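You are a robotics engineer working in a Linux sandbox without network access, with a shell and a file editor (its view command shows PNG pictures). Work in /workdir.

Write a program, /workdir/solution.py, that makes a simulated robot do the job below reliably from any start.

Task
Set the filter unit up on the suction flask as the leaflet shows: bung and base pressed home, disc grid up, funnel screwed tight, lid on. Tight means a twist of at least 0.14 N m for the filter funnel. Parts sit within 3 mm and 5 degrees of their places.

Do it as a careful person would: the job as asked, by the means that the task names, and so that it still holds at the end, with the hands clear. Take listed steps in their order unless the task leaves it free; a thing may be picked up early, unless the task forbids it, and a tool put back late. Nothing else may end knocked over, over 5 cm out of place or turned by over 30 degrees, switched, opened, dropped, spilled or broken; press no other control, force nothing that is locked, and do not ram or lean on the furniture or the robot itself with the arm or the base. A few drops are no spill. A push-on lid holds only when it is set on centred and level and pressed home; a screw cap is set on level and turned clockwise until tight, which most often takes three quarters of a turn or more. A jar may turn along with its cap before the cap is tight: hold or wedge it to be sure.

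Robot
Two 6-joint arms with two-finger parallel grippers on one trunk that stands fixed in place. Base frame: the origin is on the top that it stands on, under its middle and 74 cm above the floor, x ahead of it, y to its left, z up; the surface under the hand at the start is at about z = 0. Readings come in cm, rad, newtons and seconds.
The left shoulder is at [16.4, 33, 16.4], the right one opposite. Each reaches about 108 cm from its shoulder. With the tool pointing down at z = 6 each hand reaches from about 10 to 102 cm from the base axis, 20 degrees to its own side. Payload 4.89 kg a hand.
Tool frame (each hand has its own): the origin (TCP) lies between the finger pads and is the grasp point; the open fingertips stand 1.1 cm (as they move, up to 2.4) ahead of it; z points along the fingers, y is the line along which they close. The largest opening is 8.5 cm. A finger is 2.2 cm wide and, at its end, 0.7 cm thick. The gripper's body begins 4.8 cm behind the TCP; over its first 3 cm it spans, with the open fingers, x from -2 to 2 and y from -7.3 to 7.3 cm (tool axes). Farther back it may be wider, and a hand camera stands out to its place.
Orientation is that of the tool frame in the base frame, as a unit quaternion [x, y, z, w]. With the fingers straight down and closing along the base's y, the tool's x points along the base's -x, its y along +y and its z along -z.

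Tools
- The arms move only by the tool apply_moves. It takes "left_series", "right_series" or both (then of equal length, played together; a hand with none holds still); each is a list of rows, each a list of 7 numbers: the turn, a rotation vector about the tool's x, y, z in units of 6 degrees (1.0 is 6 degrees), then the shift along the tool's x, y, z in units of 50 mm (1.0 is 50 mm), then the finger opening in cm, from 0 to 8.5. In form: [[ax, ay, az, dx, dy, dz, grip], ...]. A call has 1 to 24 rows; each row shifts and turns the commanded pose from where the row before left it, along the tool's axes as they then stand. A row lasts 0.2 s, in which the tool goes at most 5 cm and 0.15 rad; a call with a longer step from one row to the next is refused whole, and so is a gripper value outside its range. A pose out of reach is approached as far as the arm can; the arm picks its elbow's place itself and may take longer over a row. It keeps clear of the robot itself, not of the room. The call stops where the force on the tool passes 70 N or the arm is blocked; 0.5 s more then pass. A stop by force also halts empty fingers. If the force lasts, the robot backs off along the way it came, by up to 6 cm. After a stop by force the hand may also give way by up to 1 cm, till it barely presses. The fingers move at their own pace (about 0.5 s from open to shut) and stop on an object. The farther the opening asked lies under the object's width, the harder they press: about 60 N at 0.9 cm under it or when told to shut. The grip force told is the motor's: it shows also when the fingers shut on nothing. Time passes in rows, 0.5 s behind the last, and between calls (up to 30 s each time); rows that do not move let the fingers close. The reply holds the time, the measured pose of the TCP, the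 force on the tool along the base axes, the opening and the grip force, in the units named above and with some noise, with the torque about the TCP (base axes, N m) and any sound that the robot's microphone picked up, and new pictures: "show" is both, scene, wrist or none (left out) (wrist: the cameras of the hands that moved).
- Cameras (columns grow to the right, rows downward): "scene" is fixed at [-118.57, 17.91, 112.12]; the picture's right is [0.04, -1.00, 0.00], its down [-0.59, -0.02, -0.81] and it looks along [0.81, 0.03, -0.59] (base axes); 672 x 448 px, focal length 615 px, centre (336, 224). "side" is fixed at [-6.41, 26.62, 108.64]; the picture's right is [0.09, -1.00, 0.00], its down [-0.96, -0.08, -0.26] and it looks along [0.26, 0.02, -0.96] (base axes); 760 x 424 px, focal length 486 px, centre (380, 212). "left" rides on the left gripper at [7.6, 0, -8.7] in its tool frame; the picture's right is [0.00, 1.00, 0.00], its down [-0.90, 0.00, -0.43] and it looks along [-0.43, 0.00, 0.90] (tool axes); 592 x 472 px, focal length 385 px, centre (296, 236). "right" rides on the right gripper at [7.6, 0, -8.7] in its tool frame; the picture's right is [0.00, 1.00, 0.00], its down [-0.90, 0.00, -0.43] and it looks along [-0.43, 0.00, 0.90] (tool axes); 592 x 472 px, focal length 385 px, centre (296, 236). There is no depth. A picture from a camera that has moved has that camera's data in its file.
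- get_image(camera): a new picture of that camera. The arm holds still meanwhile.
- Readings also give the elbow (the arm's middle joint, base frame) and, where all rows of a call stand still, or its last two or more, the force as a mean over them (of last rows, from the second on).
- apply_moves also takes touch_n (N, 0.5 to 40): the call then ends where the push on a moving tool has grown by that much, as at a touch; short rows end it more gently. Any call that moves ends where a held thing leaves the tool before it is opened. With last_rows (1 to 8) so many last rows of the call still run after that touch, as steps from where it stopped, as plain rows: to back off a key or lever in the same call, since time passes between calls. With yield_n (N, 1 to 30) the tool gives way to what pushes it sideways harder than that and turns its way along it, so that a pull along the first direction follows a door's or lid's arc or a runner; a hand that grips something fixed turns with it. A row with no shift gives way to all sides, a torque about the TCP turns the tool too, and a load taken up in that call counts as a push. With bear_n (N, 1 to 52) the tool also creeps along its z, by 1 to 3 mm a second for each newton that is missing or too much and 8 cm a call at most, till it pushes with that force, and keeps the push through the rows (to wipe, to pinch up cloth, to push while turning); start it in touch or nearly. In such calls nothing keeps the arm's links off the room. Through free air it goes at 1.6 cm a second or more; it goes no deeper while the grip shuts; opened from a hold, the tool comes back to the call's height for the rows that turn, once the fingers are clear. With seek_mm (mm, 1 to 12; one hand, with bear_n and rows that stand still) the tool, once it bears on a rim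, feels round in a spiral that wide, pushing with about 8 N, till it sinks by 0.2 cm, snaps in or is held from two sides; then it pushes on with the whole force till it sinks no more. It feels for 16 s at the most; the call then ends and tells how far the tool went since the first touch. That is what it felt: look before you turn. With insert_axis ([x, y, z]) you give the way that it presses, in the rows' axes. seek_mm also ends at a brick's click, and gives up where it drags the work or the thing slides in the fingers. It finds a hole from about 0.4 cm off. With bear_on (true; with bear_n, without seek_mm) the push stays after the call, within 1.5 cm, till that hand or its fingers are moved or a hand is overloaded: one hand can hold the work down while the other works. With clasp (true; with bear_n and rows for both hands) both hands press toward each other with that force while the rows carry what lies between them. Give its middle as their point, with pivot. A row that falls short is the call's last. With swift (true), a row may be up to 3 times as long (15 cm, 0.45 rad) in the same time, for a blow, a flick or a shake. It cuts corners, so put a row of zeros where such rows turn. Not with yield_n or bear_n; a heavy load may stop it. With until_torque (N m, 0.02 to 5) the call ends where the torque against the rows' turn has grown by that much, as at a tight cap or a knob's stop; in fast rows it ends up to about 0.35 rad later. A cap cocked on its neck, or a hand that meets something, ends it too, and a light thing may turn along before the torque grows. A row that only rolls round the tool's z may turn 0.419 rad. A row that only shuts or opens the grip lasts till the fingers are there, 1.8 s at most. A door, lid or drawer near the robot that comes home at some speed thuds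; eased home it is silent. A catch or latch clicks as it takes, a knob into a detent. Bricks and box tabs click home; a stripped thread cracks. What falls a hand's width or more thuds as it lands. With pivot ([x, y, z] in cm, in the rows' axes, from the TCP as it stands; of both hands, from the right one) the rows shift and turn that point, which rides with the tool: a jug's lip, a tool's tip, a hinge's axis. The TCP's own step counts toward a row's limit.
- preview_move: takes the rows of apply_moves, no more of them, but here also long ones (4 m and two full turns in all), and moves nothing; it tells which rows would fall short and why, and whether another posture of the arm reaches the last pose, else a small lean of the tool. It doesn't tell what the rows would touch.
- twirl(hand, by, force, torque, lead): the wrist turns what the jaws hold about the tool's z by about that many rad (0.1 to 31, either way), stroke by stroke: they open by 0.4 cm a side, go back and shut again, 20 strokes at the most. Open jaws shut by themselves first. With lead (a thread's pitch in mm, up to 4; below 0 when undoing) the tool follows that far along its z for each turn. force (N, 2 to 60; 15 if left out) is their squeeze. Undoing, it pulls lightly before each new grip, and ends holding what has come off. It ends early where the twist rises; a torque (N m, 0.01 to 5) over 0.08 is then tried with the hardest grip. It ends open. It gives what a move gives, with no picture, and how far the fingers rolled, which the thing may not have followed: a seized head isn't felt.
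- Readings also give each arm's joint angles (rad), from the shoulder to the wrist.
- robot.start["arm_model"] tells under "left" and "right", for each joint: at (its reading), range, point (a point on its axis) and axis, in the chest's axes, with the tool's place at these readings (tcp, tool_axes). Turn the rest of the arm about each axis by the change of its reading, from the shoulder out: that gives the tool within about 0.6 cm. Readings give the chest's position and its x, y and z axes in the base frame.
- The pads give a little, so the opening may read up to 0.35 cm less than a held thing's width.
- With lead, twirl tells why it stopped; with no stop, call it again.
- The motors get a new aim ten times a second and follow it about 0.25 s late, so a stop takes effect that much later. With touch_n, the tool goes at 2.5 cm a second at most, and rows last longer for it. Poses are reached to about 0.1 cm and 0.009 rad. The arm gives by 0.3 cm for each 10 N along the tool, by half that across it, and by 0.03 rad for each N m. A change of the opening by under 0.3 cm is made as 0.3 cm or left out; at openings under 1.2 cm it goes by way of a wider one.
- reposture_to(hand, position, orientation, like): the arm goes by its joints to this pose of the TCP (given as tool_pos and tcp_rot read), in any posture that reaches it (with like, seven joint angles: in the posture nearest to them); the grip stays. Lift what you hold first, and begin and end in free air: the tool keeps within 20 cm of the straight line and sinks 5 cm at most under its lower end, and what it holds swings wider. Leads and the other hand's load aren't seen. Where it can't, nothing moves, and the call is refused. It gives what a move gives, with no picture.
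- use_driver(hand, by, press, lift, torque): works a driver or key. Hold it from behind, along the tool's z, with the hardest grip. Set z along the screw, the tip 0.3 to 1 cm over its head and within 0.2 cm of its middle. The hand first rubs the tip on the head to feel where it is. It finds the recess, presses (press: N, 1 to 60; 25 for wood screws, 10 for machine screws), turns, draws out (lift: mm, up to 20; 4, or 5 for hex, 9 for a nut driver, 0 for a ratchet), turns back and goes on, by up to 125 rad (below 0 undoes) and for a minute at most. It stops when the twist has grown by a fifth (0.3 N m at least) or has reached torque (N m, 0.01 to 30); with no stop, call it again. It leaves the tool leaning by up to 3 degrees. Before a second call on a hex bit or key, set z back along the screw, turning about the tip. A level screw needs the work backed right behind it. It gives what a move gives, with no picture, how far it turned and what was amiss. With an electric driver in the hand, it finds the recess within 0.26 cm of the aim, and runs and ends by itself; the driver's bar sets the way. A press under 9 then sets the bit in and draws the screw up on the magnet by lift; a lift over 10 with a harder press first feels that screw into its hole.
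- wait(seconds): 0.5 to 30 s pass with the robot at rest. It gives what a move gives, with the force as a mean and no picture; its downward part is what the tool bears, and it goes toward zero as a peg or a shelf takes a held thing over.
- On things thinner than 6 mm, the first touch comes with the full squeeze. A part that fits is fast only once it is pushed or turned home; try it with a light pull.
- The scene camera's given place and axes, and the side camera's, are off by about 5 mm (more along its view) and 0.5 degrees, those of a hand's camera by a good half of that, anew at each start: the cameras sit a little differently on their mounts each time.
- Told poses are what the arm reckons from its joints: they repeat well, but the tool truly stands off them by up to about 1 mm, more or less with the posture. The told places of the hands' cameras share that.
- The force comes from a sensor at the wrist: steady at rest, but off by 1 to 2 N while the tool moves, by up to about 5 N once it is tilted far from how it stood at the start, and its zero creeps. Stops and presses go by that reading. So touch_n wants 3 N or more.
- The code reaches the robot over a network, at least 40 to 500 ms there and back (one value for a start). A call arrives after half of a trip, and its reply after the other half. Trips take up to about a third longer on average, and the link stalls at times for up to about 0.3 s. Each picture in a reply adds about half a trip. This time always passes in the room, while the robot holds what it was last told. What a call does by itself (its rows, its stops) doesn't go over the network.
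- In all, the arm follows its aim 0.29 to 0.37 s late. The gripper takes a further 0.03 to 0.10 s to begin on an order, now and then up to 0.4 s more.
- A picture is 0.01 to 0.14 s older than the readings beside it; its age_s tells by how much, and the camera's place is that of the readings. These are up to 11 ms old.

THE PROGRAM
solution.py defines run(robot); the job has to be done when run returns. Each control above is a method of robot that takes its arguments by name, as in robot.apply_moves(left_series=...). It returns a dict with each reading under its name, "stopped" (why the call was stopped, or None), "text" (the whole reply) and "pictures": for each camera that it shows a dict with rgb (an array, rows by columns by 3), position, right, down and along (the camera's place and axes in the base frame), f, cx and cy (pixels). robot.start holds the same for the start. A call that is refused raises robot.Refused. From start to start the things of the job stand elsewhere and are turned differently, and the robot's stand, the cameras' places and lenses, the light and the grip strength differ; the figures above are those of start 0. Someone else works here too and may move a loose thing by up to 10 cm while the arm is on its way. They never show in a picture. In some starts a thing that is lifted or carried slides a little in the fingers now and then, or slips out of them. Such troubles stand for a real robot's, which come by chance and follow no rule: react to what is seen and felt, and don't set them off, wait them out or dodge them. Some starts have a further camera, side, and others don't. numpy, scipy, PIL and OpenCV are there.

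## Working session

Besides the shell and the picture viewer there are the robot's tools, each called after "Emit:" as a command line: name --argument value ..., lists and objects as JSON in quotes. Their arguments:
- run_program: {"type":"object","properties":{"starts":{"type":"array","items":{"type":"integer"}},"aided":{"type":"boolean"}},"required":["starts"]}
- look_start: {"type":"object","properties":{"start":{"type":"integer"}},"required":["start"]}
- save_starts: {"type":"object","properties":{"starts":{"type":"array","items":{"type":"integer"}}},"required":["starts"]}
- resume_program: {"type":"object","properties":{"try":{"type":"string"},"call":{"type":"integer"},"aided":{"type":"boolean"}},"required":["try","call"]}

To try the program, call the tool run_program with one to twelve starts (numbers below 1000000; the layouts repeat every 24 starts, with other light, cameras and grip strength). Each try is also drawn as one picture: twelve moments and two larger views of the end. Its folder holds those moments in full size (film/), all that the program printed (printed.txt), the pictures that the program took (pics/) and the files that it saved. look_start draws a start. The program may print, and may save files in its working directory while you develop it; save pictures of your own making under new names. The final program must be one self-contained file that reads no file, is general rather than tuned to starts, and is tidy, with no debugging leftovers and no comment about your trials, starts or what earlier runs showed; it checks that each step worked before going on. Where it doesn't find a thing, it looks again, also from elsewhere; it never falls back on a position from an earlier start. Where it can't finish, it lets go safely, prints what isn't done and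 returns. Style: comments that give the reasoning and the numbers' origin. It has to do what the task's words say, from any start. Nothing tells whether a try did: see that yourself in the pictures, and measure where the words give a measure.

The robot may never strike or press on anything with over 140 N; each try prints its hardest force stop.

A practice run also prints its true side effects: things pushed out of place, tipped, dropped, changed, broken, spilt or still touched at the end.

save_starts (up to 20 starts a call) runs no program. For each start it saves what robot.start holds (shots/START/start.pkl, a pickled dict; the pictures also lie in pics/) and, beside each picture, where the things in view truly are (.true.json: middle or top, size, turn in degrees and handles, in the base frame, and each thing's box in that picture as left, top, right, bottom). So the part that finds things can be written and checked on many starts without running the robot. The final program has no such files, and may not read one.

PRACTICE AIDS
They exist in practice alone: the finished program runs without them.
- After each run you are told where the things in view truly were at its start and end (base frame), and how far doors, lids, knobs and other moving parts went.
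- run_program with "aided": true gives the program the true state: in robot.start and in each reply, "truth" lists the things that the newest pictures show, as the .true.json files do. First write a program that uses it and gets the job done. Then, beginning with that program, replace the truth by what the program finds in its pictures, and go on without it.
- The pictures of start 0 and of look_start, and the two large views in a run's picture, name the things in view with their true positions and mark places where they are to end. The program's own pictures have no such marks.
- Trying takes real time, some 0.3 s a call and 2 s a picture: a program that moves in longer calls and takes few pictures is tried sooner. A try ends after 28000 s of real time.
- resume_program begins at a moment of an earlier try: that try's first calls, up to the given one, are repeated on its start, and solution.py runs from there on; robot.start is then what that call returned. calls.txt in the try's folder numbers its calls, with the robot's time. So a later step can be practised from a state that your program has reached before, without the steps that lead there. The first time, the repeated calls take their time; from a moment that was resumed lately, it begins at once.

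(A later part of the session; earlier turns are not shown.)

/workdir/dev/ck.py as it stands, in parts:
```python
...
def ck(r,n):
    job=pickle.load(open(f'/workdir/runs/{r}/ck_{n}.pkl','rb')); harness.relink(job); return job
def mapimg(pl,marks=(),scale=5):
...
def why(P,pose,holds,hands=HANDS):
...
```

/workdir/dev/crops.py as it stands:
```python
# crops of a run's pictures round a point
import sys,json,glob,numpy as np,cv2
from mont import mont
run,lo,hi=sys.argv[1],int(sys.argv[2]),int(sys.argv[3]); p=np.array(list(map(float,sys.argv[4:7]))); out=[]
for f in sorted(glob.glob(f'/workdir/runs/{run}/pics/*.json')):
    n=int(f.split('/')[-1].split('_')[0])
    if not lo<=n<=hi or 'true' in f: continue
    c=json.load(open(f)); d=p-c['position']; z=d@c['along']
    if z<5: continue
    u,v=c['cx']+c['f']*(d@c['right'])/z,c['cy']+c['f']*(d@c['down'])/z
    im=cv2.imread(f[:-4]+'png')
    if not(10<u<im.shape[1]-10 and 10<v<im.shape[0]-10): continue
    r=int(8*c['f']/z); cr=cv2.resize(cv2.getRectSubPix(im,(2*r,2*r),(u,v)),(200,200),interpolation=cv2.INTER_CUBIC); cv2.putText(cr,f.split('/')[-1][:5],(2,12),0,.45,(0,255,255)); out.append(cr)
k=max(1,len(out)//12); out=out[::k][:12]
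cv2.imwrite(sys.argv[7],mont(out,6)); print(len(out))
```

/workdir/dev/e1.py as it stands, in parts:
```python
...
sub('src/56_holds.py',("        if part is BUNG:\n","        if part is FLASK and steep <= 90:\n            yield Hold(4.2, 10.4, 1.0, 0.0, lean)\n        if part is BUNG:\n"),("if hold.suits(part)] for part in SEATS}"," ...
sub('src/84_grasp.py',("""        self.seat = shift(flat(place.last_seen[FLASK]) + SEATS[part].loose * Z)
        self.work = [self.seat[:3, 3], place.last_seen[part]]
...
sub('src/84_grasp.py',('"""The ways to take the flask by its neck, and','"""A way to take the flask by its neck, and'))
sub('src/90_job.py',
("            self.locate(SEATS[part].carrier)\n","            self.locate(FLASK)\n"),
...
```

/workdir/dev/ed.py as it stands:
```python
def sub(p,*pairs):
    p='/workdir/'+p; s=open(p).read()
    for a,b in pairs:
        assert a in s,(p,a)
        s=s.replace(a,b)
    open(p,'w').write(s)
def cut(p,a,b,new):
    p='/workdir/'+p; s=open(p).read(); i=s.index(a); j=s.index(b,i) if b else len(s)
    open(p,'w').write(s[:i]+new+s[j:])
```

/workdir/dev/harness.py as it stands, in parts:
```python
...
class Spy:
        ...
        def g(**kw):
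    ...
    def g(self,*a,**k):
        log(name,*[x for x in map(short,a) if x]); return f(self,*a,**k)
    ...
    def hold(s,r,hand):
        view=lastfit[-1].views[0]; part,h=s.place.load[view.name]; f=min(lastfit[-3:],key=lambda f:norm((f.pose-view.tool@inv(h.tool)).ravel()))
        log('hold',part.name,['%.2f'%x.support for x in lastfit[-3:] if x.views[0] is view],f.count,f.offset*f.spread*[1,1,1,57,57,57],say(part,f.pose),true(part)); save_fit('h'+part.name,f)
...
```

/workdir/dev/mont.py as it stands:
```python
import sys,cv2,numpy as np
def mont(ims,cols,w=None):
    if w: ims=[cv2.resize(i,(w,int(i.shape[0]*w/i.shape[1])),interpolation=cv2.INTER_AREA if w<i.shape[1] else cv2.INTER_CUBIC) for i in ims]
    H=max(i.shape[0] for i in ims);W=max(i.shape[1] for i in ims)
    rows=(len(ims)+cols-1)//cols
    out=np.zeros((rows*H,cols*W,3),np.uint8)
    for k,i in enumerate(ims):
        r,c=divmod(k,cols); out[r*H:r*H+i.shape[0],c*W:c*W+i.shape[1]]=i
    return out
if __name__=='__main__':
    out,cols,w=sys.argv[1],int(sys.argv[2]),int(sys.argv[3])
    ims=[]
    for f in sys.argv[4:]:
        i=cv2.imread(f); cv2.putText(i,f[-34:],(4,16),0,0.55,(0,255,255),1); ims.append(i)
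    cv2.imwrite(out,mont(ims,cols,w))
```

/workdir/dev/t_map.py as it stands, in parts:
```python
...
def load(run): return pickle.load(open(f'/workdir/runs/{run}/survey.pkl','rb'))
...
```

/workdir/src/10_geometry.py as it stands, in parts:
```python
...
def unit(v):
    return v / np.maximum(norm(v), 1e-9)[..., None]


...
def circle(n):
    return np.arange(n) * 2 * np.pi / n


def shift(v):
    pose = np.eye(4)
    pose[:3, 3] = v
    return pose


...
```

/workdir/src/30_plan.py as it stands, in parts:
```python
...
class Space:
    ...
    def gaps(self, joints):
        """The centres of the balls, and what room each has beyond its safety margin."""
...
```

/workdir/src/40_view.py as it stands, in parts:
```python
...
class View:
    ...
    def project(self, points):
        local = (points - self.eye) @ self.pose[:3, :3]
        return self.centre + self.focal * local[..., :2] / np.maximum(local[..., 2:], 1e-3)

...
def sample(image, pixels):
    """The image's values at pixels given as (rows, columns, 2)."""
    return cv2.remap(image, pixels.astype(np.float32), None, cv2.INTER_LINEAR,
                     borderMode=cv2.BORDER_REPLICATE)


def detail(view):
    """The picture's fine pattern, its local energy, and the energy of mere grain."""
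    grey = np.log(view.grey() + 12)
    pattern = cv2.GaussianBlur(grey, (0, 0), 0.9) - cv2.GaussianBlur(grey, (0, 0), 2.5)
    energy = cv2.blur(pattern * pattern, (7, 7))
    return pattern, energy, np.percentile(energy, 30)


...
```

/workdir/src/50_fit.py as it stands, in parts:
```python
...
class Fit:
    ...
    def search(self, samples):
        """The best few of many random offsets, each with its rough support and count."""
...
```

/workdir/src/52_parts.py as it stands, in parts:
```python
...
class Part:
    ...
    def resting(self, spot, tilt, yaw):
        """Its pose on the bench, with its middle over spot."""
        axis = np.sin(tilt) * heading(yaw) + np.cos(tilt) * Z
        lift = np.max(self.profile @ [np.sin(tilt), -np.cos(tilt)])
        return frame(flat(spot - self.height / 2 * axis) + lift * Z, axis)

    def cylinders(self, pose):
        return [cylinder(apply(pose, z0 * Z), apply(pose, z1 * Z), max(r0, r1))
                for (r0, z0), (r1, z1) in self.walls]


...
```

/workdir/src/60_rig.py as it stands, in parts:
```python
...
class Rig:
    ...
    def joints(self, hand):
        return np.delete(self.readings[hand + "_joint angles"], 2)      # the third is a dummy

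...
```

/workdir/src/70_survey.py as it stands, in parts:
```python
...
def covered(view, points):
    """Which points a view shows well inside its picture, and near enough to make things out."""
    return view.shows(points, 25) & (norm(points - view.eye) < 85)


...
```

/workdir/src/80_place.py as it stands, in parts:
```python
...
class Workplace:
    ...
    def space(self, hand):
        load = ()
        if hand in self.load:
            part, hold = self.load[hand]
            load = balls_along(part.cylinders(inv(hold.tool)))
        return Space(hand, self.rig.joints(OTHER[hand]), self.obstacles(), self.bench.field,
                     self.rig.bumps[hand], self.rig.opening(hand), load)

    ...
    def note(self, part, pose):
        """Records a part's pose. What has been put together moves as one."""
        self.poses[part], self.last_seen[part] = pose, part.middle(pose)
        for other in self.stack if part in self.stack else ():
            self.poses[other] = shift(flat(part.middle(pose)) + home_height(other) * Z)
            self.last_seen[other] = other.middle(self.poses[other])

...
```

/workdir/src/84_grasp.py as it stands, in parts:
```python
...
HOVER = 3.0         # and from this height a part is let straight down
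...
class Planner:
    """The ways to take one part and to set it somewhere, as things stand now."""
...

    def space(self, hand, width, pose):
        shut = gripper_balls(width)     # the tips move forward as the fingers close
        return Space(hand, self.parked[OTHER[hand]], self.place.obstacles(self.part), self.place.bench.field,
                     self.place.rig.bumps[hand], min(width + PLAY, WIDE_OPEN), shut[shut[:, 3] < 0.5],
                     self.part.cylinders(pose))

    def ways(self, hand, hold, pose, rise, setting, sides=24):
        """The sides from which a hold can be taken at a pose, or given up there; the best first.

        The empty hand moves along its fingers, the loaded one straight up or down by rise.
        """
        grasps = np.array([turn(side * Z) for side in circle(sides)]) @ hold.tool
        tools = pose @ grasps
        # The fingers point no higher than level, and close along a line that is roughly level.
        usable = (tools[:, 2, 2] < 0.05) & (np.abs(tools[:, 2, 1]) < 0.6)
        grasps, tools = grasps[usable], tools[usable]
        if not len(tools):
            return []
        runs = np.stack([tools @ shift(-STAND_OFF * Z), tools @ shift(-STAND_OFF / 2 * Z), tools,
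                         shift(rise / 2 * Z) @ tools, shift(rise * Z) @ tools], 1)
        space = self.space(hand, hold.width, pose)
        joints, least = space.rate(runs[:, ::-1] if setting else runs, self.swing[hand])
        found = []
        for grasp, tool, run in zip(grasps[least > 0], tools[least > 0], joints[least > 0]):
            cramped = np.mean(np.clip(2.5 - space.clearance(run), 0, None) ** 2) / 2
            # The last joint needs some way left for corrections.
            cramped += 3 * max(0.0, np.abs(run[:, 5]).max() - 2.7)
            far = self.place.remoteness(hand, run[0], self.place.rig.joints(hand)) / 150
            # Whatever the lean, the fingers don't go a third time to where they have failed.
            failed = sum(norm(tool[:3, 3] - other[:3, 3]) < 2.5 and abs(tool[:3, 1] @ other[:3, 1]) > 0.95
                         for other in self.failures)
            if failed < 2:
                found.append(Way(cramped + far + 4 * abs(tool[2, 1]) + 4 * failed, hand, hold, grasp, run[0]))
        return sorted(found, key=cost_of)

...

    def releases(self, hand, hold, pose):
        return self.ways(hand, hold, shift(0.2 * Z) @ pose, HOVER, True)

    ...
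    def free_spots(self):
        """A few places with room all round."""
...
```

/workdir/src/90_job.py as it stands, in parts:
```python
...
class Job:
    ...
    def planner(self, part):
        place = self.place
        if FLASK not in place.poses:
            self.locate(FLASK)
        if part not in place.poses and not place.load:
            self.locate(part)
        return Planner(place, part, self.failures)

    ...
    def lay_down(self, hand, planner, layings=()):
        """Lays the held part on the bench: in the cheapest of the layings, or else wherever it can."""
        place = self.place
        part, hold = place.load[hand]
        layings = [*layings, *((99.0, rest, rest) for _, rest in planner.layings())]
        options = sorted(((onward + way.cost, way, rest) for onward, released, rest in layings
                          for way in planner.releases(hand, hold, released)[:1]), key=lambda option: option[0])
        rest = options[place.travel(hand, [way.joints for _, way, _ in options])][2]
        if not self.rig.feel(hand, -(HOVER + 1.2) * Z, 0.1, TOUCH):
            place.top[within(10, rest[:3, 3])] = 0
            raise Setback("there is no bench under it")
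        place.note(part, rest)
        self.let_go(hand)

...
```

```bash
cd /workdir && L(){ awk -F'[][ ]' -v a=$2 -v b=$3 '$2>=a && $2<=b' runs/$1/log.txt | sed "s/'insert_axis': \[[^]]*\]//" | cut -c1-${4:-190}; }; L 045_start54 172 192; echo; L 045_start54 322 372; echo; L 045_start60 376 390 240
```

```text
[173 847s] confirm base True 1 m0.70 s0.70 n192 [ 59.6  -30.05   4.07] tilt 180.0 z 8.17 TRUE [59.7, -30.0, 4.1] y142.0 t180 z0.0
[173 847s] grip way(right 145 c1.1) base
[175 852s]   r {'touch_n': 6.0} n19 g7.3 [60.74, -30.56, 3.37] F [-0.1, 1.6, 0.2] M [-0.14, -0.01, 0.17] op 7.33 0.1 
[176 854s]   r {'touch_n': 6.0} n3 g7.3 [60.34, -30.3, 2.79] F [0.3, 1.3, 0.7] M [-0.13, 0.0, 0.15] op 7.33 0.0 
[177 857s]   r {} n3 g4.8 [60.35, -30.31, 2.82] F [0.1, 1.9, 0.4] M [-0.17, -0.03, 0.18] op 5.54 51.5 
[178 860s] deliver right base
[179 864s] hold base ['0.78', '0.77'] 160 [-0.05 -0.    0.04 -0.15  0.26 -0.11] [ 59.57 -30.08   6.97] tilt 179.7 z 11.07 TRUE [59.6, -30.0, 7.0] y143.0 t180 z2.9
[179 876s] lay_down right
[179 877s] SETBACK Setback('the right arm has no free way')
[180 885s]   r {} n3 g4.8 [60.35, -30.32, 5.72] F [0.0, 1.4, -0.6] M [-0.13, 0.03, 0.14] op 5.54 51.5 
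[180 886s] CHECKPOINT
[180 886s] deliver right base
[181 888s] hold base ['0.77', '0.75'] 159 [-0.04  0.    0.04 -0.04 -0.12 -0.03] [ 59.57 -30.08   6.92] tilt 179.8 z 11.02 TRUE [59.6, -30.0, 7.0] y143.0 t180 z2.9
[181 893s] lay_down right
[181 893s] SETBACK Setback('the right arm has no free way')
[182 901s]   r {} n3 g4.8 [60.35, -30.32, 5.72] F [-0.1, 1.7, 0.1] M [-0.17, -0.03, 0.16] op 5.54 51.4 
[182 902s] CHECKPOINT
[182 902s] deliver right base
[183 905s] hold base ['0.76', '0.75'] 160 [-0.01  0.    0.01 -0.05 -0.01 -0.03] [ 59.57 -30.08   6.9 ] tilt 179.8 z 11.00 TRUE [59.6, -30.0, 7.0] y143.0 t180 z2.9
[183 913s] lay_down right
[183 913s] SETBACK Setback('the right arm has no free way')
[184 922s]   r {} n3 g4.8 [60.35, -30.32, 5.72] F [0.0, 1.9, -0.6] M [-0.18, 0.03, 0.18] op 5.51 51.3 
[184 922s] CHECKPOINT
[184 922s] deliver right base
[185 926s] hold base ['0.75', '0.75'] 159 [-0.  0.  0. -0. -0. -0.] [ 59.58 -30.08   6.9 ] tilt 179.8 z 11.00 TRUE [59.6, -30.0, 7.0] y143.0 t180 z2.9
[185 936s] lay_down right
[185 936s] SETBACK Setback('the right arm has no free way')
[186 946s]   r {} n3 g4.8 [60.35, -30.32, 5.72] F [0.0, 1.8, -0.4] M [-0.18, 0.02, 0.17] op 5.51 51.3 
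[186 946s] CHECKPOINT
[186 946s] deliver right base
[187 949s] hold base ['0.75', '0.76'] 159 [-0.01 -0.    0.01 -0.   -0.01 -0.  ] [ 59.58 -30.08   6.89] tilt 179.8 z 10.99 TRUE [59.6, -30.0, 7.0] y143.0 t180 z2.9
[187 959s] lay_down right
[187 960s] SETBACK Setback('the right arm has no free way')
[188 969s]   r {} n3 g4.8 [60.35, -30.32, 5.72] F [-0.1, 1.9, -0.6] M [-0.18, 0.02, 0.17] op 5.51 50.8 
[188 969s] CHECKPOINT
[188 969s] deliver right base
[189 972s] hold base ['0.75', '0.76'] 159 [-0.   -0.    0.   -0.02 -0.02 -0.02] [ 59.58 -30.08   6.89] tilt 179.8 z 10.99 TRUE [59.6, -30.0, 7.0] y143.0 t180 z2.9
[189 976s] lay_down right

[322 1467s] confirm funnel True 1 m0.69 s0.69 n408 [ 66.09 -34.05   2.82] tilt 91.6 z 2.93 TRUE [66.1, -34.0, 2.8] y91.0 t91 z-1.4
[322 1467s] grip way(right 45 c1.9) funnel
[324 1472s]   r {'touch_n': 6.0} n19 g7.1 [69.3, -34.07, 3.74] F [1.4, 2.1, 0.8] M [-0.12, 0.08, 0.26] op 7.13 0.1 
[325 1473s]   r {'touch_n': 6.0} n3 g7.1 [68.72, -34.08, 3.33] F [0.7, 2.1, 0.9] M [-0.12, -0.01, 0.26] op 7.13 0.1 
[326 1475s]   r {} n3 g4.6 [68.63, -34.05, 3.37] F [1.0, 1.5, 0.6] M [-0.08, 0.04, 0.21] op 5.25 41.0 
[327 1479s] deliver right funnel
[328 1482s] hold funnel ['0.62', '0.62'] 442 [-0.09  0.01  0.11 -0.18  0.1   0.18] [ 65.97 -34.1    5.72] tilt 91.8 z 5.85 TRUE [66.0, -34.0, 5.7] y90.0 t91 z1.5
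[331 1496s] confirm base True 1 m0.55 s0.85 n112 [ 52.78 -28.02  11.69] tilt 0.0 z 7.59 TRUE [52.8, -28.0, 11.7] y139.0 t0 z7.6
[331 1496s] confirm lid False 1 m0.32 s0.49 n78 [ 42.72 -37.99   1.22] tilt 0.0 z -0.08 TRUE [42.7, -37.9, 1.3] y84.0 t0 z0.0
[331 1496s] lose lid
[331 1498s]   sightings [(0.33, 44, -39, 143), (0.26, 33, -49, 142), (0.0, 48, -28, 0)]
[331 1498s] spot lid False 1  TRUE [42.7, -37.9, 1.3] y84.0 t0 z0.0
[331 1498s] locate lid
[331 1498s] search lid
[347 1556s]   sightings [(0.37, 38, -59, 140), (0.35, 36, -61, 142), (0.26, 28, -52, 141)]
[347 1557s] spot lid False 2  TRUE [42.7, -37.9, 1.3] y84.0 t0 z0.0
[351 1584s]   sightings [(0.19, 37, -58, 141), (0.17, 37, -57, 180), (0.14, 43, -65, 143)]
[351 1584s] spot lid False 2  TRUE [42.7, -37.9, 1.3] y84.0 t0 z0.0
[355 1606s]   sightings [(0.1, 37, -58, 142), (0.09, 37, -58, 142), (0.07, 43, -65, 0)]
[355 1606s] spot lid False 2  TRUE [42.7, -37.9, 1.3] y84.0 t0 z0.0

[377 1475s] confirm funnel True 1 m0.60 s0.60 n351 [ 16.95 -32.41   2.78] tilt 91.3 z 2.87 TRUE [16.9, -32.4, 2.8] y-101.0 t91 z-0.9
[377 1475s] grip way(right -45 c5.7) funnel
[379 1479s]   r {'touch_n': 6.0} n19 g7.1 [19.79, -33.18, 3.53] F [1.2, 0.6, 1.6] M [-0.12, -0.05, 0.18] op 7.2 0.0 
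[380 1480s]   r {'touch_n': 6.0} n2 g7.1 [19.56, -33.1, 3.29] F [0.8, 0.8, 1.6] M [-0.14, -0.07, 0.18] op 7.2 0.0 
[381 1483s]   r {} n3 g4.6 [19.56, -33.08, 3.32] F [1.4, 0.0, 5.7] M [-0.13, -0.12, 0.18] op 5.4 50.5 
[382 1486s]   r {} n6 g4.6 [19.63, -33.13, 6.19] F [3.9, -1.5, -3.1] M [-0.15, -0.18, 0.24] op 5.4 50.4 ['the right upper arm leant on something, up to 6 N']
[383 1488s]   r {} n2 g4.6 [19.34, -33.0, 3.47] F [0.1, 1.6, 5.1] M [-0.13, 0.1, 0.18] op 5.4 50.5 ['the right upper arm leant on something, up to 4 N']
[383 1488s] SETBACK Blocked('the right upper arm leant on something, up to 6 N')
[384 1490s]   r {} n3 g4.6 [19.35, -33.0, 3.46] F [0.6, 1.5, 4.2] M [-0.09, 0.17, 0.18] op 5.4 50.5 
[384 1490s] CHECKPOINT
[384 1490s] deliver right funnel
[385 1493s] hold funnel ['0.50', '0.47'] 320 [ 0.06  0.01  0.15 -0.    2.02 -0.  ] [ 16.64 -32.22   2.81] tilt 90.3 z 2.83 TRUE [16.7, -32.2, 2.8] y-102.0 t90 z-0.8
[388 1502s] DROPPED left the tool [' funnel [31.97, -34.2, 15.43]
[388 1502s] SETBACK Slipped('it slipped out of the fingers')
[389 1504s]   r {} n3 g4.6 [31.97, -34.2, 15.43] F [-0.1, 0.6, 0.2] M [-0.07, 0.0, 0.08] op 4.65 0.0 ['heard: thud']
[389 1504s] CHECKPOINT
[389 1504s] locate funnel
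[389 1504s] search funnel
[390 1506s]   l {} n3 g8.5 [7.74, 78.86, 64.74] F [0.0, 0.6, -0.1] M [-0.05, 0.0, -0.01] op 8.52 0.0 ['heard: thud']
```

```bash
cd /workdir && cat > /tmp/a.py <<'E'
import sys; sys.path.insert(0,'/workdir/dev')
from ck import *
job=ck('045_start60',384); pl=job.place
q=pl.rig.joints('right'); sp=pl.space('right'); c,g=sp.gaps(q[None]); print(q,[(int(k),c[0,k].round(1),g[0,k].round(2)) for k in np.argsort(g[0])[:8]])
print({p.name:P[:3,3] for p,P in pl.poses.items()})
print(g[0,:20].round(1))
job=ck('045_start54',180); pl=job.place
q=pl.rig.joints('right'); sp=pl.space('right'); c,g=sp.gaps(q[None]); print(q,[(int(k),c[0,k].round(1),g[0,k].round(2)) for k in np.argsort(g[0])[:3]])
P=Planner(pl,BASE,[]); print(list(P.free_spots()),pl.dead_ends); hold=pl.load['right'][1]
for spot in list(P.free_spots())[:2]:
  for yaw in circle(4): why(P,shift(.2*Z)@BASE.resting(spot,np.pi/2,yaw),[hold],['right'])
job=ck('045_start58',155); pl=job.place
pl.note(BUNG,BUNG.resting(np.array([18.5,-33,0]),np.pi,0)); P=Planner(pl,BUNG,[]); print(P.swing)
why(P,pl.poses[BUNG],HOLDS[BUNG]); 
cv2.imwrite('/workdir/v/m58.png',mapimg(pl))
E
python3 /tmp/a.py; cd dev; python3 mont.py ../v/m1.png 3 420 ../runs/045_start54/fit_0331_clid.jpg ../runs/045_start54/pics/$(ls ../runs/045_start54/pics | grep png | awk -F_ '$1>=335 && $1<=380' | sed -n 1p) ../v/m58.png; ls ../runs/045_start54/pics | grep png | tr '\n' ' ' | cut -c1500-2300
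```

```text
[-0.43 -0.06  2.58  1.67  1.56  2.8 ] [(82, array([ 19.2, -32.8,   2.9]), np.float64(-0.31)), (79, array([ 14.8, -31.9,   3.1]), np.float64(-0.27)), (81, array([ 17.8, -32.6,   3. ]), np.float64(-0.25)), (78, array([ 13.7, -31.7,   3.2]), np.float64(-0.23)), (80, array([ 16.4, -32.3,   3.1]), np.float64(-0.19)), (0, array([  8.1, -37.5,  16.4]), np.float64(-0.15)), (74, array([ 31.8, -35.9,   4.1]), np.float64(0.19)), (70, array([ 18.1, -35.3,   0.9]), np.float64(0.47))]
{'flask': array([ 30.48, -19.84,   0.  ]), 'lid': array([ 28.6 , -35.91,   0.  ]), 'bung': array([ 30.48, -19.84,   9.7 ]), 'base': array([ 30.48, -19.84,   7.6 ]), 'disc': array([ 30.48, -19.84,  15.4 ])}
[-0.2  9.   9.   7.3 10.5 11.7 13.3 15.1 17.5 20.1 21.6 20.4 18.6 17.1 16.  15.5 14.1 15.8 18.6 20.9]
[-0.1   0.61  1.51  1.52  1.41  0.24] [(90, array([ 59.6, -30.1,   4.5]), np.float64(-0.64)), (89, array([ 59.6, -30.1,   5.4]), np.float64(-0.63)), (91, array([ 59.6, -30.1,   3.4]), np.float64(-0.26))]
[array([40.,  5.,  0.]), array([30., 15.,  0.]), array([ 35., -24.,   0.]), array([ 66., -35.,   0.]), array([ 48., -49.,   0.]), array([ 65., -70.,   0.])] {'left': [], 'right': []}
{'left': [np.float64(-4.125), np.float64(0.325)], 'right': [np.float64(-2.48), np.float64(7.42)]}
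right 4.2 -165 -2.76 step 2 ball 35 [ 12.9  -29.55  29.07] [-0.16 -0.66  2.81  1.91  1.68  2.73]
right 4.2 -150 -0.27 step 2 ball 74 [ 30.85 -33.     7.3 ] [-0.18 -0.32  2.69  1.85  1.66  2.98]
right 4.2 -135 -1.5 step 2 ball 72 [ 22.35 -33.72   2.54] [0.43 0.01 2.55 1.88 1.99 2.67]
right 4.2 -120 -2.42 step 2 ball 74 [ 25.4  -21.05   0.29] [0.5  0.25 2.41 1.69 2.04 2.85]
right 4.2 -105 -6.76 step 2 ball 74 [ 18.5  -20.    -4.04] [0.83 0.46 2.4  1.63 2.28 2.91]
right 4.2 90 -6.45 step 1 ball 76 [ 31.97 -36.61  -3.85] [-0.3   0.69  2.25  1.37  1.61 -0.  ]
right 4.2 105 -3.99 step 2 ball 61 [ 26.66 -33.39   2.58] [-0.72  0.41  2.51  1.61  1.51  0.02]
right 4.2 120 -1.67 step 2 ball 61 [ 14.58 -26.4    4.89] [ 0.64  0.23  2.46  1.75  2.14 -0.38]
right 4.2 135 -1.07 step 2 ball 56 [ 22.2  -33.11   2.54] [ 0.67 -0.05  2.66  2.06  2.16 -0.73]
right 4.2 150 -1.46 step 2 ball 47 [ 22.29 -37.37   4.88] [-0.05 -0.28  2.67  1.89  1.72 -0.27]
right 4.2 165 -3.28 step 2 ball 35 [ 11.03 -28.62  28.44] [-0.   -0.63  2.82  2.    1.76 -0.77]
g 352_right.png 359_right.png 367_right.png 370_right.png 377_right.png 380_right.png 384_right.png 386_right.png 388_right.png 391_right.png 393_right.png 395_right.png 396_scene.png 397_side.png 399_right.png 401_right.png 403_right.png 405_right.png 408_right.png 410_right.png 412_right.png 415_right.png 417_right.png 419_right.png 421_right.png 423_right.png 425_right.png 428_left.png 430_left.png 432_left.png 436_right.png 438_right.png 440_right.png 443_right.png 445_right.png 447_right.png 450_right.png 452_right.png 454_right.png 455_scene.png 456_side.png 458_right.png 460_right.png 462_right.png 464_left.png 466_left.png 468_left.png 470_right.png 472_right.png 474_right.png 477_left.png 479_left.png 481_left.png 483_left.png 485_left.png 487_left.png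 490_right.png 492_right.png 4
```

View /workdir/v/m1.png

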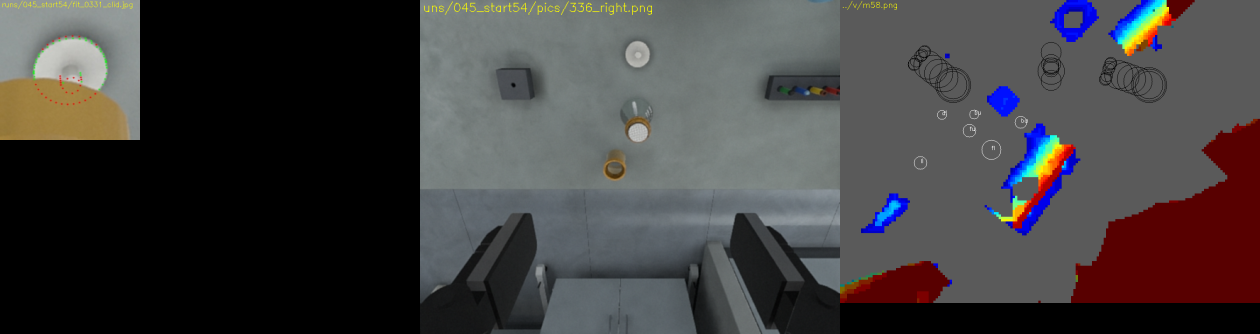

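View /workdir/runs/045_start58/film.png

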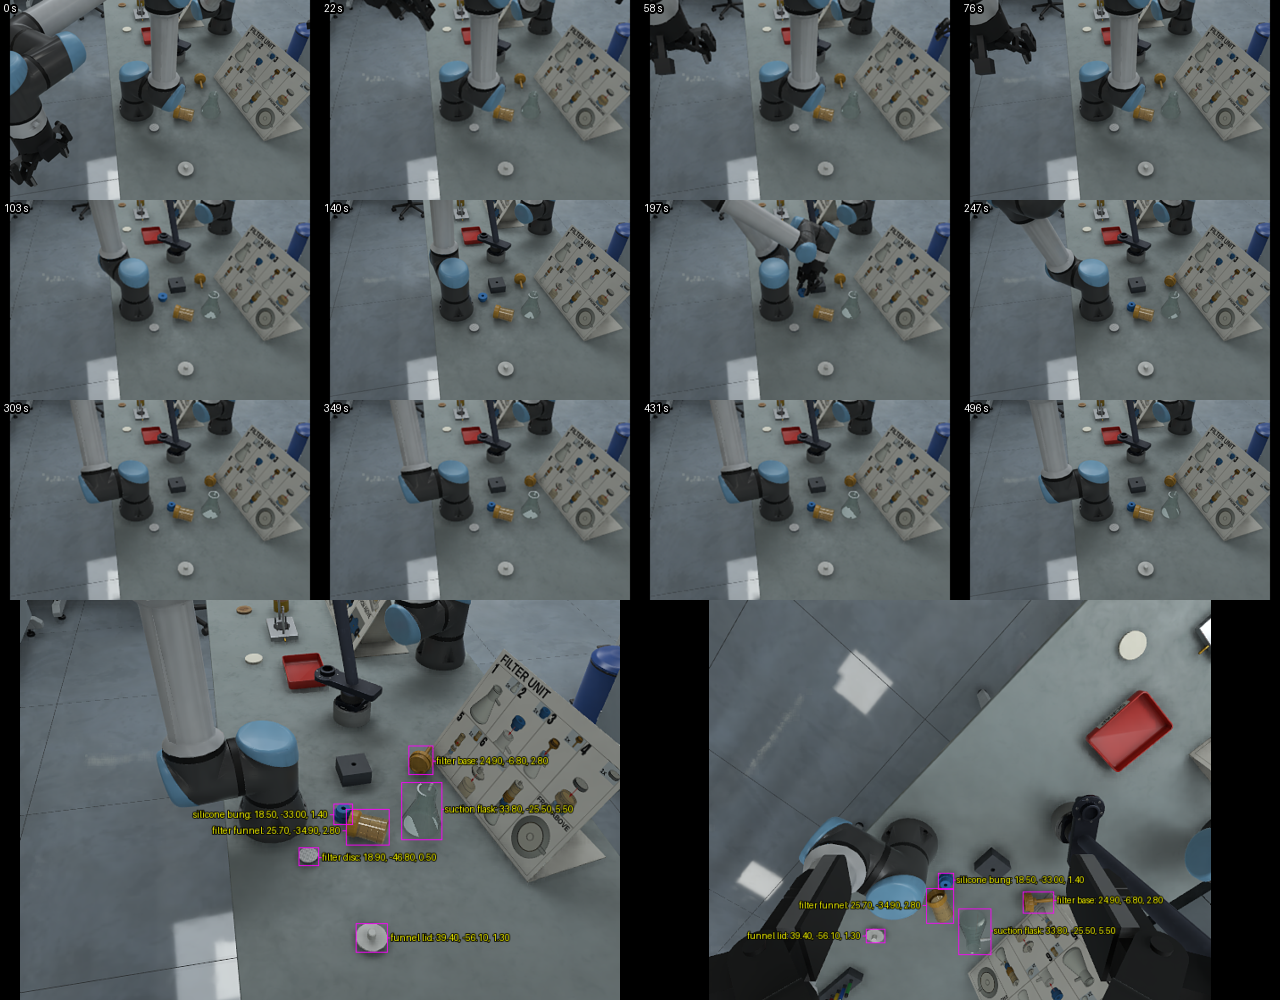

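```bash
cd /workdir && sed -n '/^class Solid/,/^class Edges/p' src/50_fit.py | head -60; grep -n "^def \|^class " src/50_fit.py src/10_geometry.py; awk -F'[][ ]' '$2>=356' runs/045_start54/log.txt | grep sightings | cut -c1-150; cd dev; python3 crops.py 045_start54 380 530 42.7 -37.9 1 ../v/c54.png
```

```text
class Solid:
    """A solid of revolution, given in (radius, height).

    rims are the circles that show as edges, walls the lines whose silhouettes
    do, and sections the polygons that can't be seen through.
    """

    GRAIN = 0.02

    def __init__(self, rims, walls, sections):
        self.rims, self.walls = np.array(rims, float), np.array(walls, float)
        self.sections = [np.array(section, float) for section in sections]
        mask = np.zeros((int(27 / self.GRAIN), int(5 / self.GRAIN)), np.uint8)
        for section in self.sections:
            cv2.fillPoly(mask, [np.rint((section + [0, 1]) / self.GRAIN).astype(np.int32)], 1)
        self.mask = cv2.erode(mask, np.ones((5, 5), np.uint8)) > 0      # no rim hides itself

    @classmethod
    def stacked(cls, solids, heights):
        pairs = [(solid, np.array([0, z])) for solid, z in zip(solids, heights)]
        return cls(np.vstack([s.rims + up for s, up in pairs]),
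                   np.vstack([s.walls + up for s, up in pairs]),
                   [section + up for s, up in pairs for section in s.sections])

    def hides(self, points, eye):
        # The steps along each ray begin short, for the thin walls next to a rim.
        ray = points[:, None] + unit(eye - points)[:, None] * np.arange(0.08, 4.6, 0.04)[:, None] ** 2
        rows = np.clip(np.rint((ray[..., 2] + 1) / self.GRAIN), 0, len(self.mask) - 1)
        columns = np.minimum(np.rint(norm(ray[..., :2]) / self.GRAIN), self.mask.shape[1] - 1)
        return self.mask[rows.astype(int), columns.astype(int)].any(1)

    def outline(self, eye):
        """Points on the edges that show from eye, and the edges' directions there."""
        spacing = np.clip(norm(eye) / 70, 0.25, 0.5)
        points, tangents = [], []
        for r, z in self.rims:
            out = np.array([heading(a) for a in circle(int(2 * np.pi * r / spacing) + 1)])
            points.append(r * out + z * Z)
            tangents.append(np.cross(Z, out))
        for (r0, z0), (r1, z1) in self.walls:
            cosine = (r0 + (r1 - r0) / (z1 - z0) * (eye[2] - z0)) / max(norm(eye[:2]), 1e-3)
            for side in (-1, 1) if abs(cosine) < 0.97 else ():
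                out = heading(np.arctan2(eye[1], eye[0]) + side * np.arccos(cosine))
                edge = straight_edge(r0 * out + z0 * Z, r1 * out + z1 * Z, spacing * 0.7)
                points.append(edge[0])
                tangents.append(edge[1])
        points, tangents = np.vstack(points), np.vstack(tangents)
        shown = ~self.hides(points, eye)
        return points[shown], tangents[shown]


def straight_edge(a, b, spacing):
    count = int(norm(b - a) / spacing) + 1
    return a + np.outer((np.arange(count) + 0.5) / count, b - a), np.tile(unit(b - a), (count, 1))


class Fingers:
    """The edges of both pads and their carriers that the hand's own camera sees."""

    # x, then y from the pad's face, then z from the tip.
src/50_fit.py:5:class Solid:
src/50_fit.py:56:def straight_edge(a, b, spacing):
src/50_fit.py:61:class Fingers:
src/50_fit.py:81:class Edges:
src/50_fit.py:114:class Fit:
src/50_fit.py:191:def refit(solid, guess, about, close, wide, views, others):
src/50_fit.py:200:def mount_of(views, opening):
src/10_geometry.py:22:class Setback(Exception):
src/10_geometry.py:26:class Blocked(Setback):
src/10_geometry.py:30:class Slipped(Setback):
src/10_geometry.py:34:def norm(v):
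src/10_geometry.py:38:def unit(v):
src/10_geometry.py:42:def angle(a, b):
src/10_geometry.py:46:def flat(v):
src/10_geometry.py:50:def heading(a):
src/10_geometry.py:54:def circle(n):
src/10_geometry.py:58:def shift(v):
src/10_geometry.py:64:def turn(rotvec):
src/10_geometry.py:70:def rotvec(pose):
src/10_geometry.py:74:def inv(pose):
src/10_geometry.py:78:def apply(pose, points):
src/10_geometry.py:82:def frame(origin, z, x=None):
src/10_geometry.py:93:def line(a, b, steps):
src/10_geometry.py:100:def unlikeness(a, b):
src/10_geometry.py:105:def cylinder(a, b, radius):
src/10_geometry.py:111:def distance_to_cylinders(points, cylinders):
[404 1765s]   sightings [(0.26, 42, -37, 0), (0.14, 21, 3, 142), (0.06, 30, -49, 0)]
[491 2055s]   sightings [(0.15, 25, 57, 142), (0.1, -4, 29, 143), (0.01, 15, 16, 0)]
12
```

View /workdir/v/c54.png

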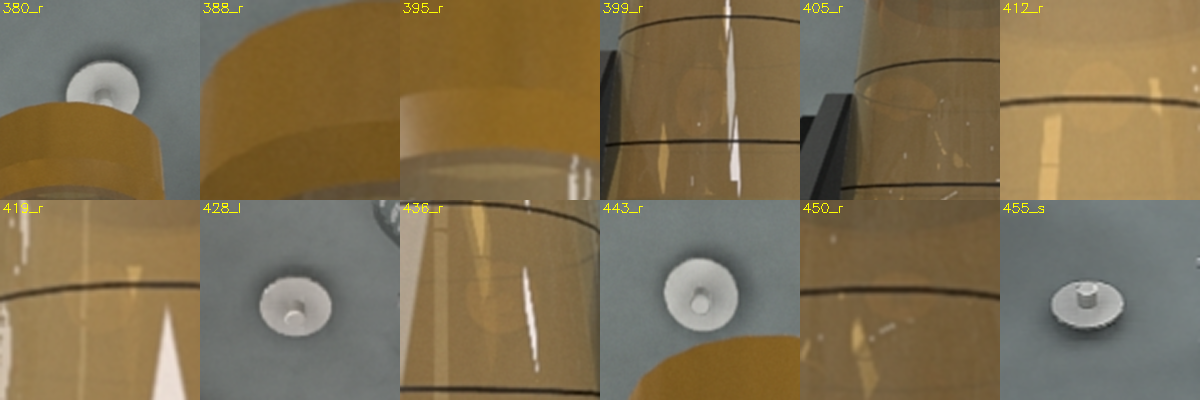

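```bash
cd /workdir && python3 - <<'E'
import sys; sys.path.insert(0,'dev')
from ed import *
sub('src/50_fit.py',("""        # The steps along each ray begin short, for the thin walls next to a rim.
        ray = points[:, None] + unit(eye - points)[:, None] * np.arange(0.08, 4.6, 0.04)[:, None] ** 2
""","""        # Each ray is followed for 21 cm from where it comes near, in steps that begin short for thin walls.
        toward = unit(eye - points)
        near = points + toward * np.maximum(np.sum((4 * Z - points) * toward, 1) - 10, 0)[:, None]
        ray = near[:, None] + toward[:, None] * np.arange(0.08, 4.6, 0.04)[:, None] ** 2
"""))
sub('src/84_grasp.py',("def space(self, hand, width, pose):","def space(self, hand, width, pose, rise):"),
("""                     self.part.cylinders(pose))""","""                     self.part.cylinders(pose) + self.part.cylinders(shift(rise * Z) @ pose))"""),
("self.space(hand, hold.width, pose)","self.space(hand, hold.width, pose, rise)"),
("""    def releases(self, hand, hold, pose):
        return self.ways(hand, hold, shift(0.2 * Z) @ pose, HOVER, True)""",
"""    def releases(self, hand, hold, pose, felt=0.2):
        \"\"\"The last bit of the way down is left to the sense of touch.\"\"\"
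        return self.ways(hand, hold, shift(felt * Z) @ pose, HOVER - felt, True)"""))
sub('src/90_job.py',("""        options = sorted(((onward + way.cost, way, rest) for onward, released, rest in layings
                          for way in planner.releases(hand, hold, released)[:1]), key=lambda option: option[0])
""","""        # More is left to the touch than was planned if the part has shifted in the fingers.
        options = sorted(((onward + way.cost + 20 * felt, way, rest)
                          for onward, released, rest in layings for felt in (0.2, 0.7)
                          for way in planner.releases(hand, hold, released, felt)[:1]), key=lambda option: option[0])
"""))
E
grep -n "stacked" src/*.py dev/*.py | head; cat > /tmp/a.py <<'E'
import sys; sys.path.insert(0,'/workdir/dev')
from ck import *
import glob,re
def roughness(views):
    least=np.full(GRID_SIZE[:2],np.inf); shown=np.zeros(GRID_SIZE[:2])
    for view in views:
        _,energy,grain=detail(view)
        seen=covered(view,PLACES+Z)
        if seen.any(): least[seen]=np.minimum(least[seen],sample(cv2.dilate(energy,np.ones((7,7))),view.project(PLACES[seen]+Z)[:,None])[:,0]/grain)
        shown+=seen
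    return least,shown
def img(l,T):
    im=cv2.applyColorMap(np.uint8(np.clip(np.log2(np.minimum(l,999))*32,0,255)),cv2.COLORMAP_JET); im[np.isinf(l)]=90; im[l<4]=255
    return cv2.resize(im[30:150,40:200],None,fx=4,fy=4,interpolation=0)
out=[]
for r,k in(('045_start55',5),('045_start49',5)):
    F=sorted(glob.glob(f'/workdir/runs/{r}/sv_*'),key=lambda f:int(re.search(r'sv_(\d+)',f)[1])); print([f[-8:] for f in F])
    i=max(j for j,f in enumerate(F) if int(re.search(r'sv_(\d+)',f)[1])<110)
    for f in F[i],F[i+3]:
        V,fx,T=pickle.load(open(f,'rb')); print(len(V)); out.append(img(roughness(V)[0],T))
cv2.imwrite('/workdir/v/m1.png',mont(out,2))
E
python3 /tmp/a.py
```

```text
src/50_fit.py:23:    def stacked(cls, solids, heights):
['v_49.pkl', 'v_76.pkl', 'v_78.pkl', '_133.pkl', '_222.pkl', '_319.pkl', '_388.pkl', '_419.pkl', '_512.pkl']
10
2
['v_49.pkl', 'v_98.pkl', '_100.pkl', '_133.pkl', '_211.pkl', '_307.pkl', '_374.pkl', '_469.pkl']
13
3
```

View /workdir/v/m1.png

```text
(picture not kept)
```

```bash
cd /workdir; ls; wc -l src/*.py; df -h . | tail -1; cat solution.py; ls runs 2>/dev/null | tail -30
```

```text
dev
pics
runs
shots
solution.py
src
start0
v
   121 src/10_geometry.py
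   189 src/20_arm.py
   217 src/30_plan.py
   237 src/40_view.py
   208 src/50_fit.py
    64 src/52_parts.py
   179 src/54_find.py
    84 src/56_holds.py
   133 src/60_rig.py
   126 src/70_survey.py
   275 src/80_place.py
   178 src/84_grasp.py
   459 src/90_job.py
  2470 total
/dev/vda        252G   24G   58G  29% /
import sys; sys.path.insert(0,'/workdir/dev')
import harness
def run(robot): harness.main(robot,setbacks=9,drop='bung base disc funnel lid'.split())
042_start15
042_start16
042_start17
042_start18
042_start19
042_start7
042_start9
043_start19
044_start20
044_start21
044_start22
044_start24
044_start26
044_start32
044_start35
044_start37
044_start40
044_start41
044_start43
044_start47
045_start49
045_start51
045_start52
045_start53
045_start54
045_start55
045_start58
045_start60
045_start62
045_start68
```

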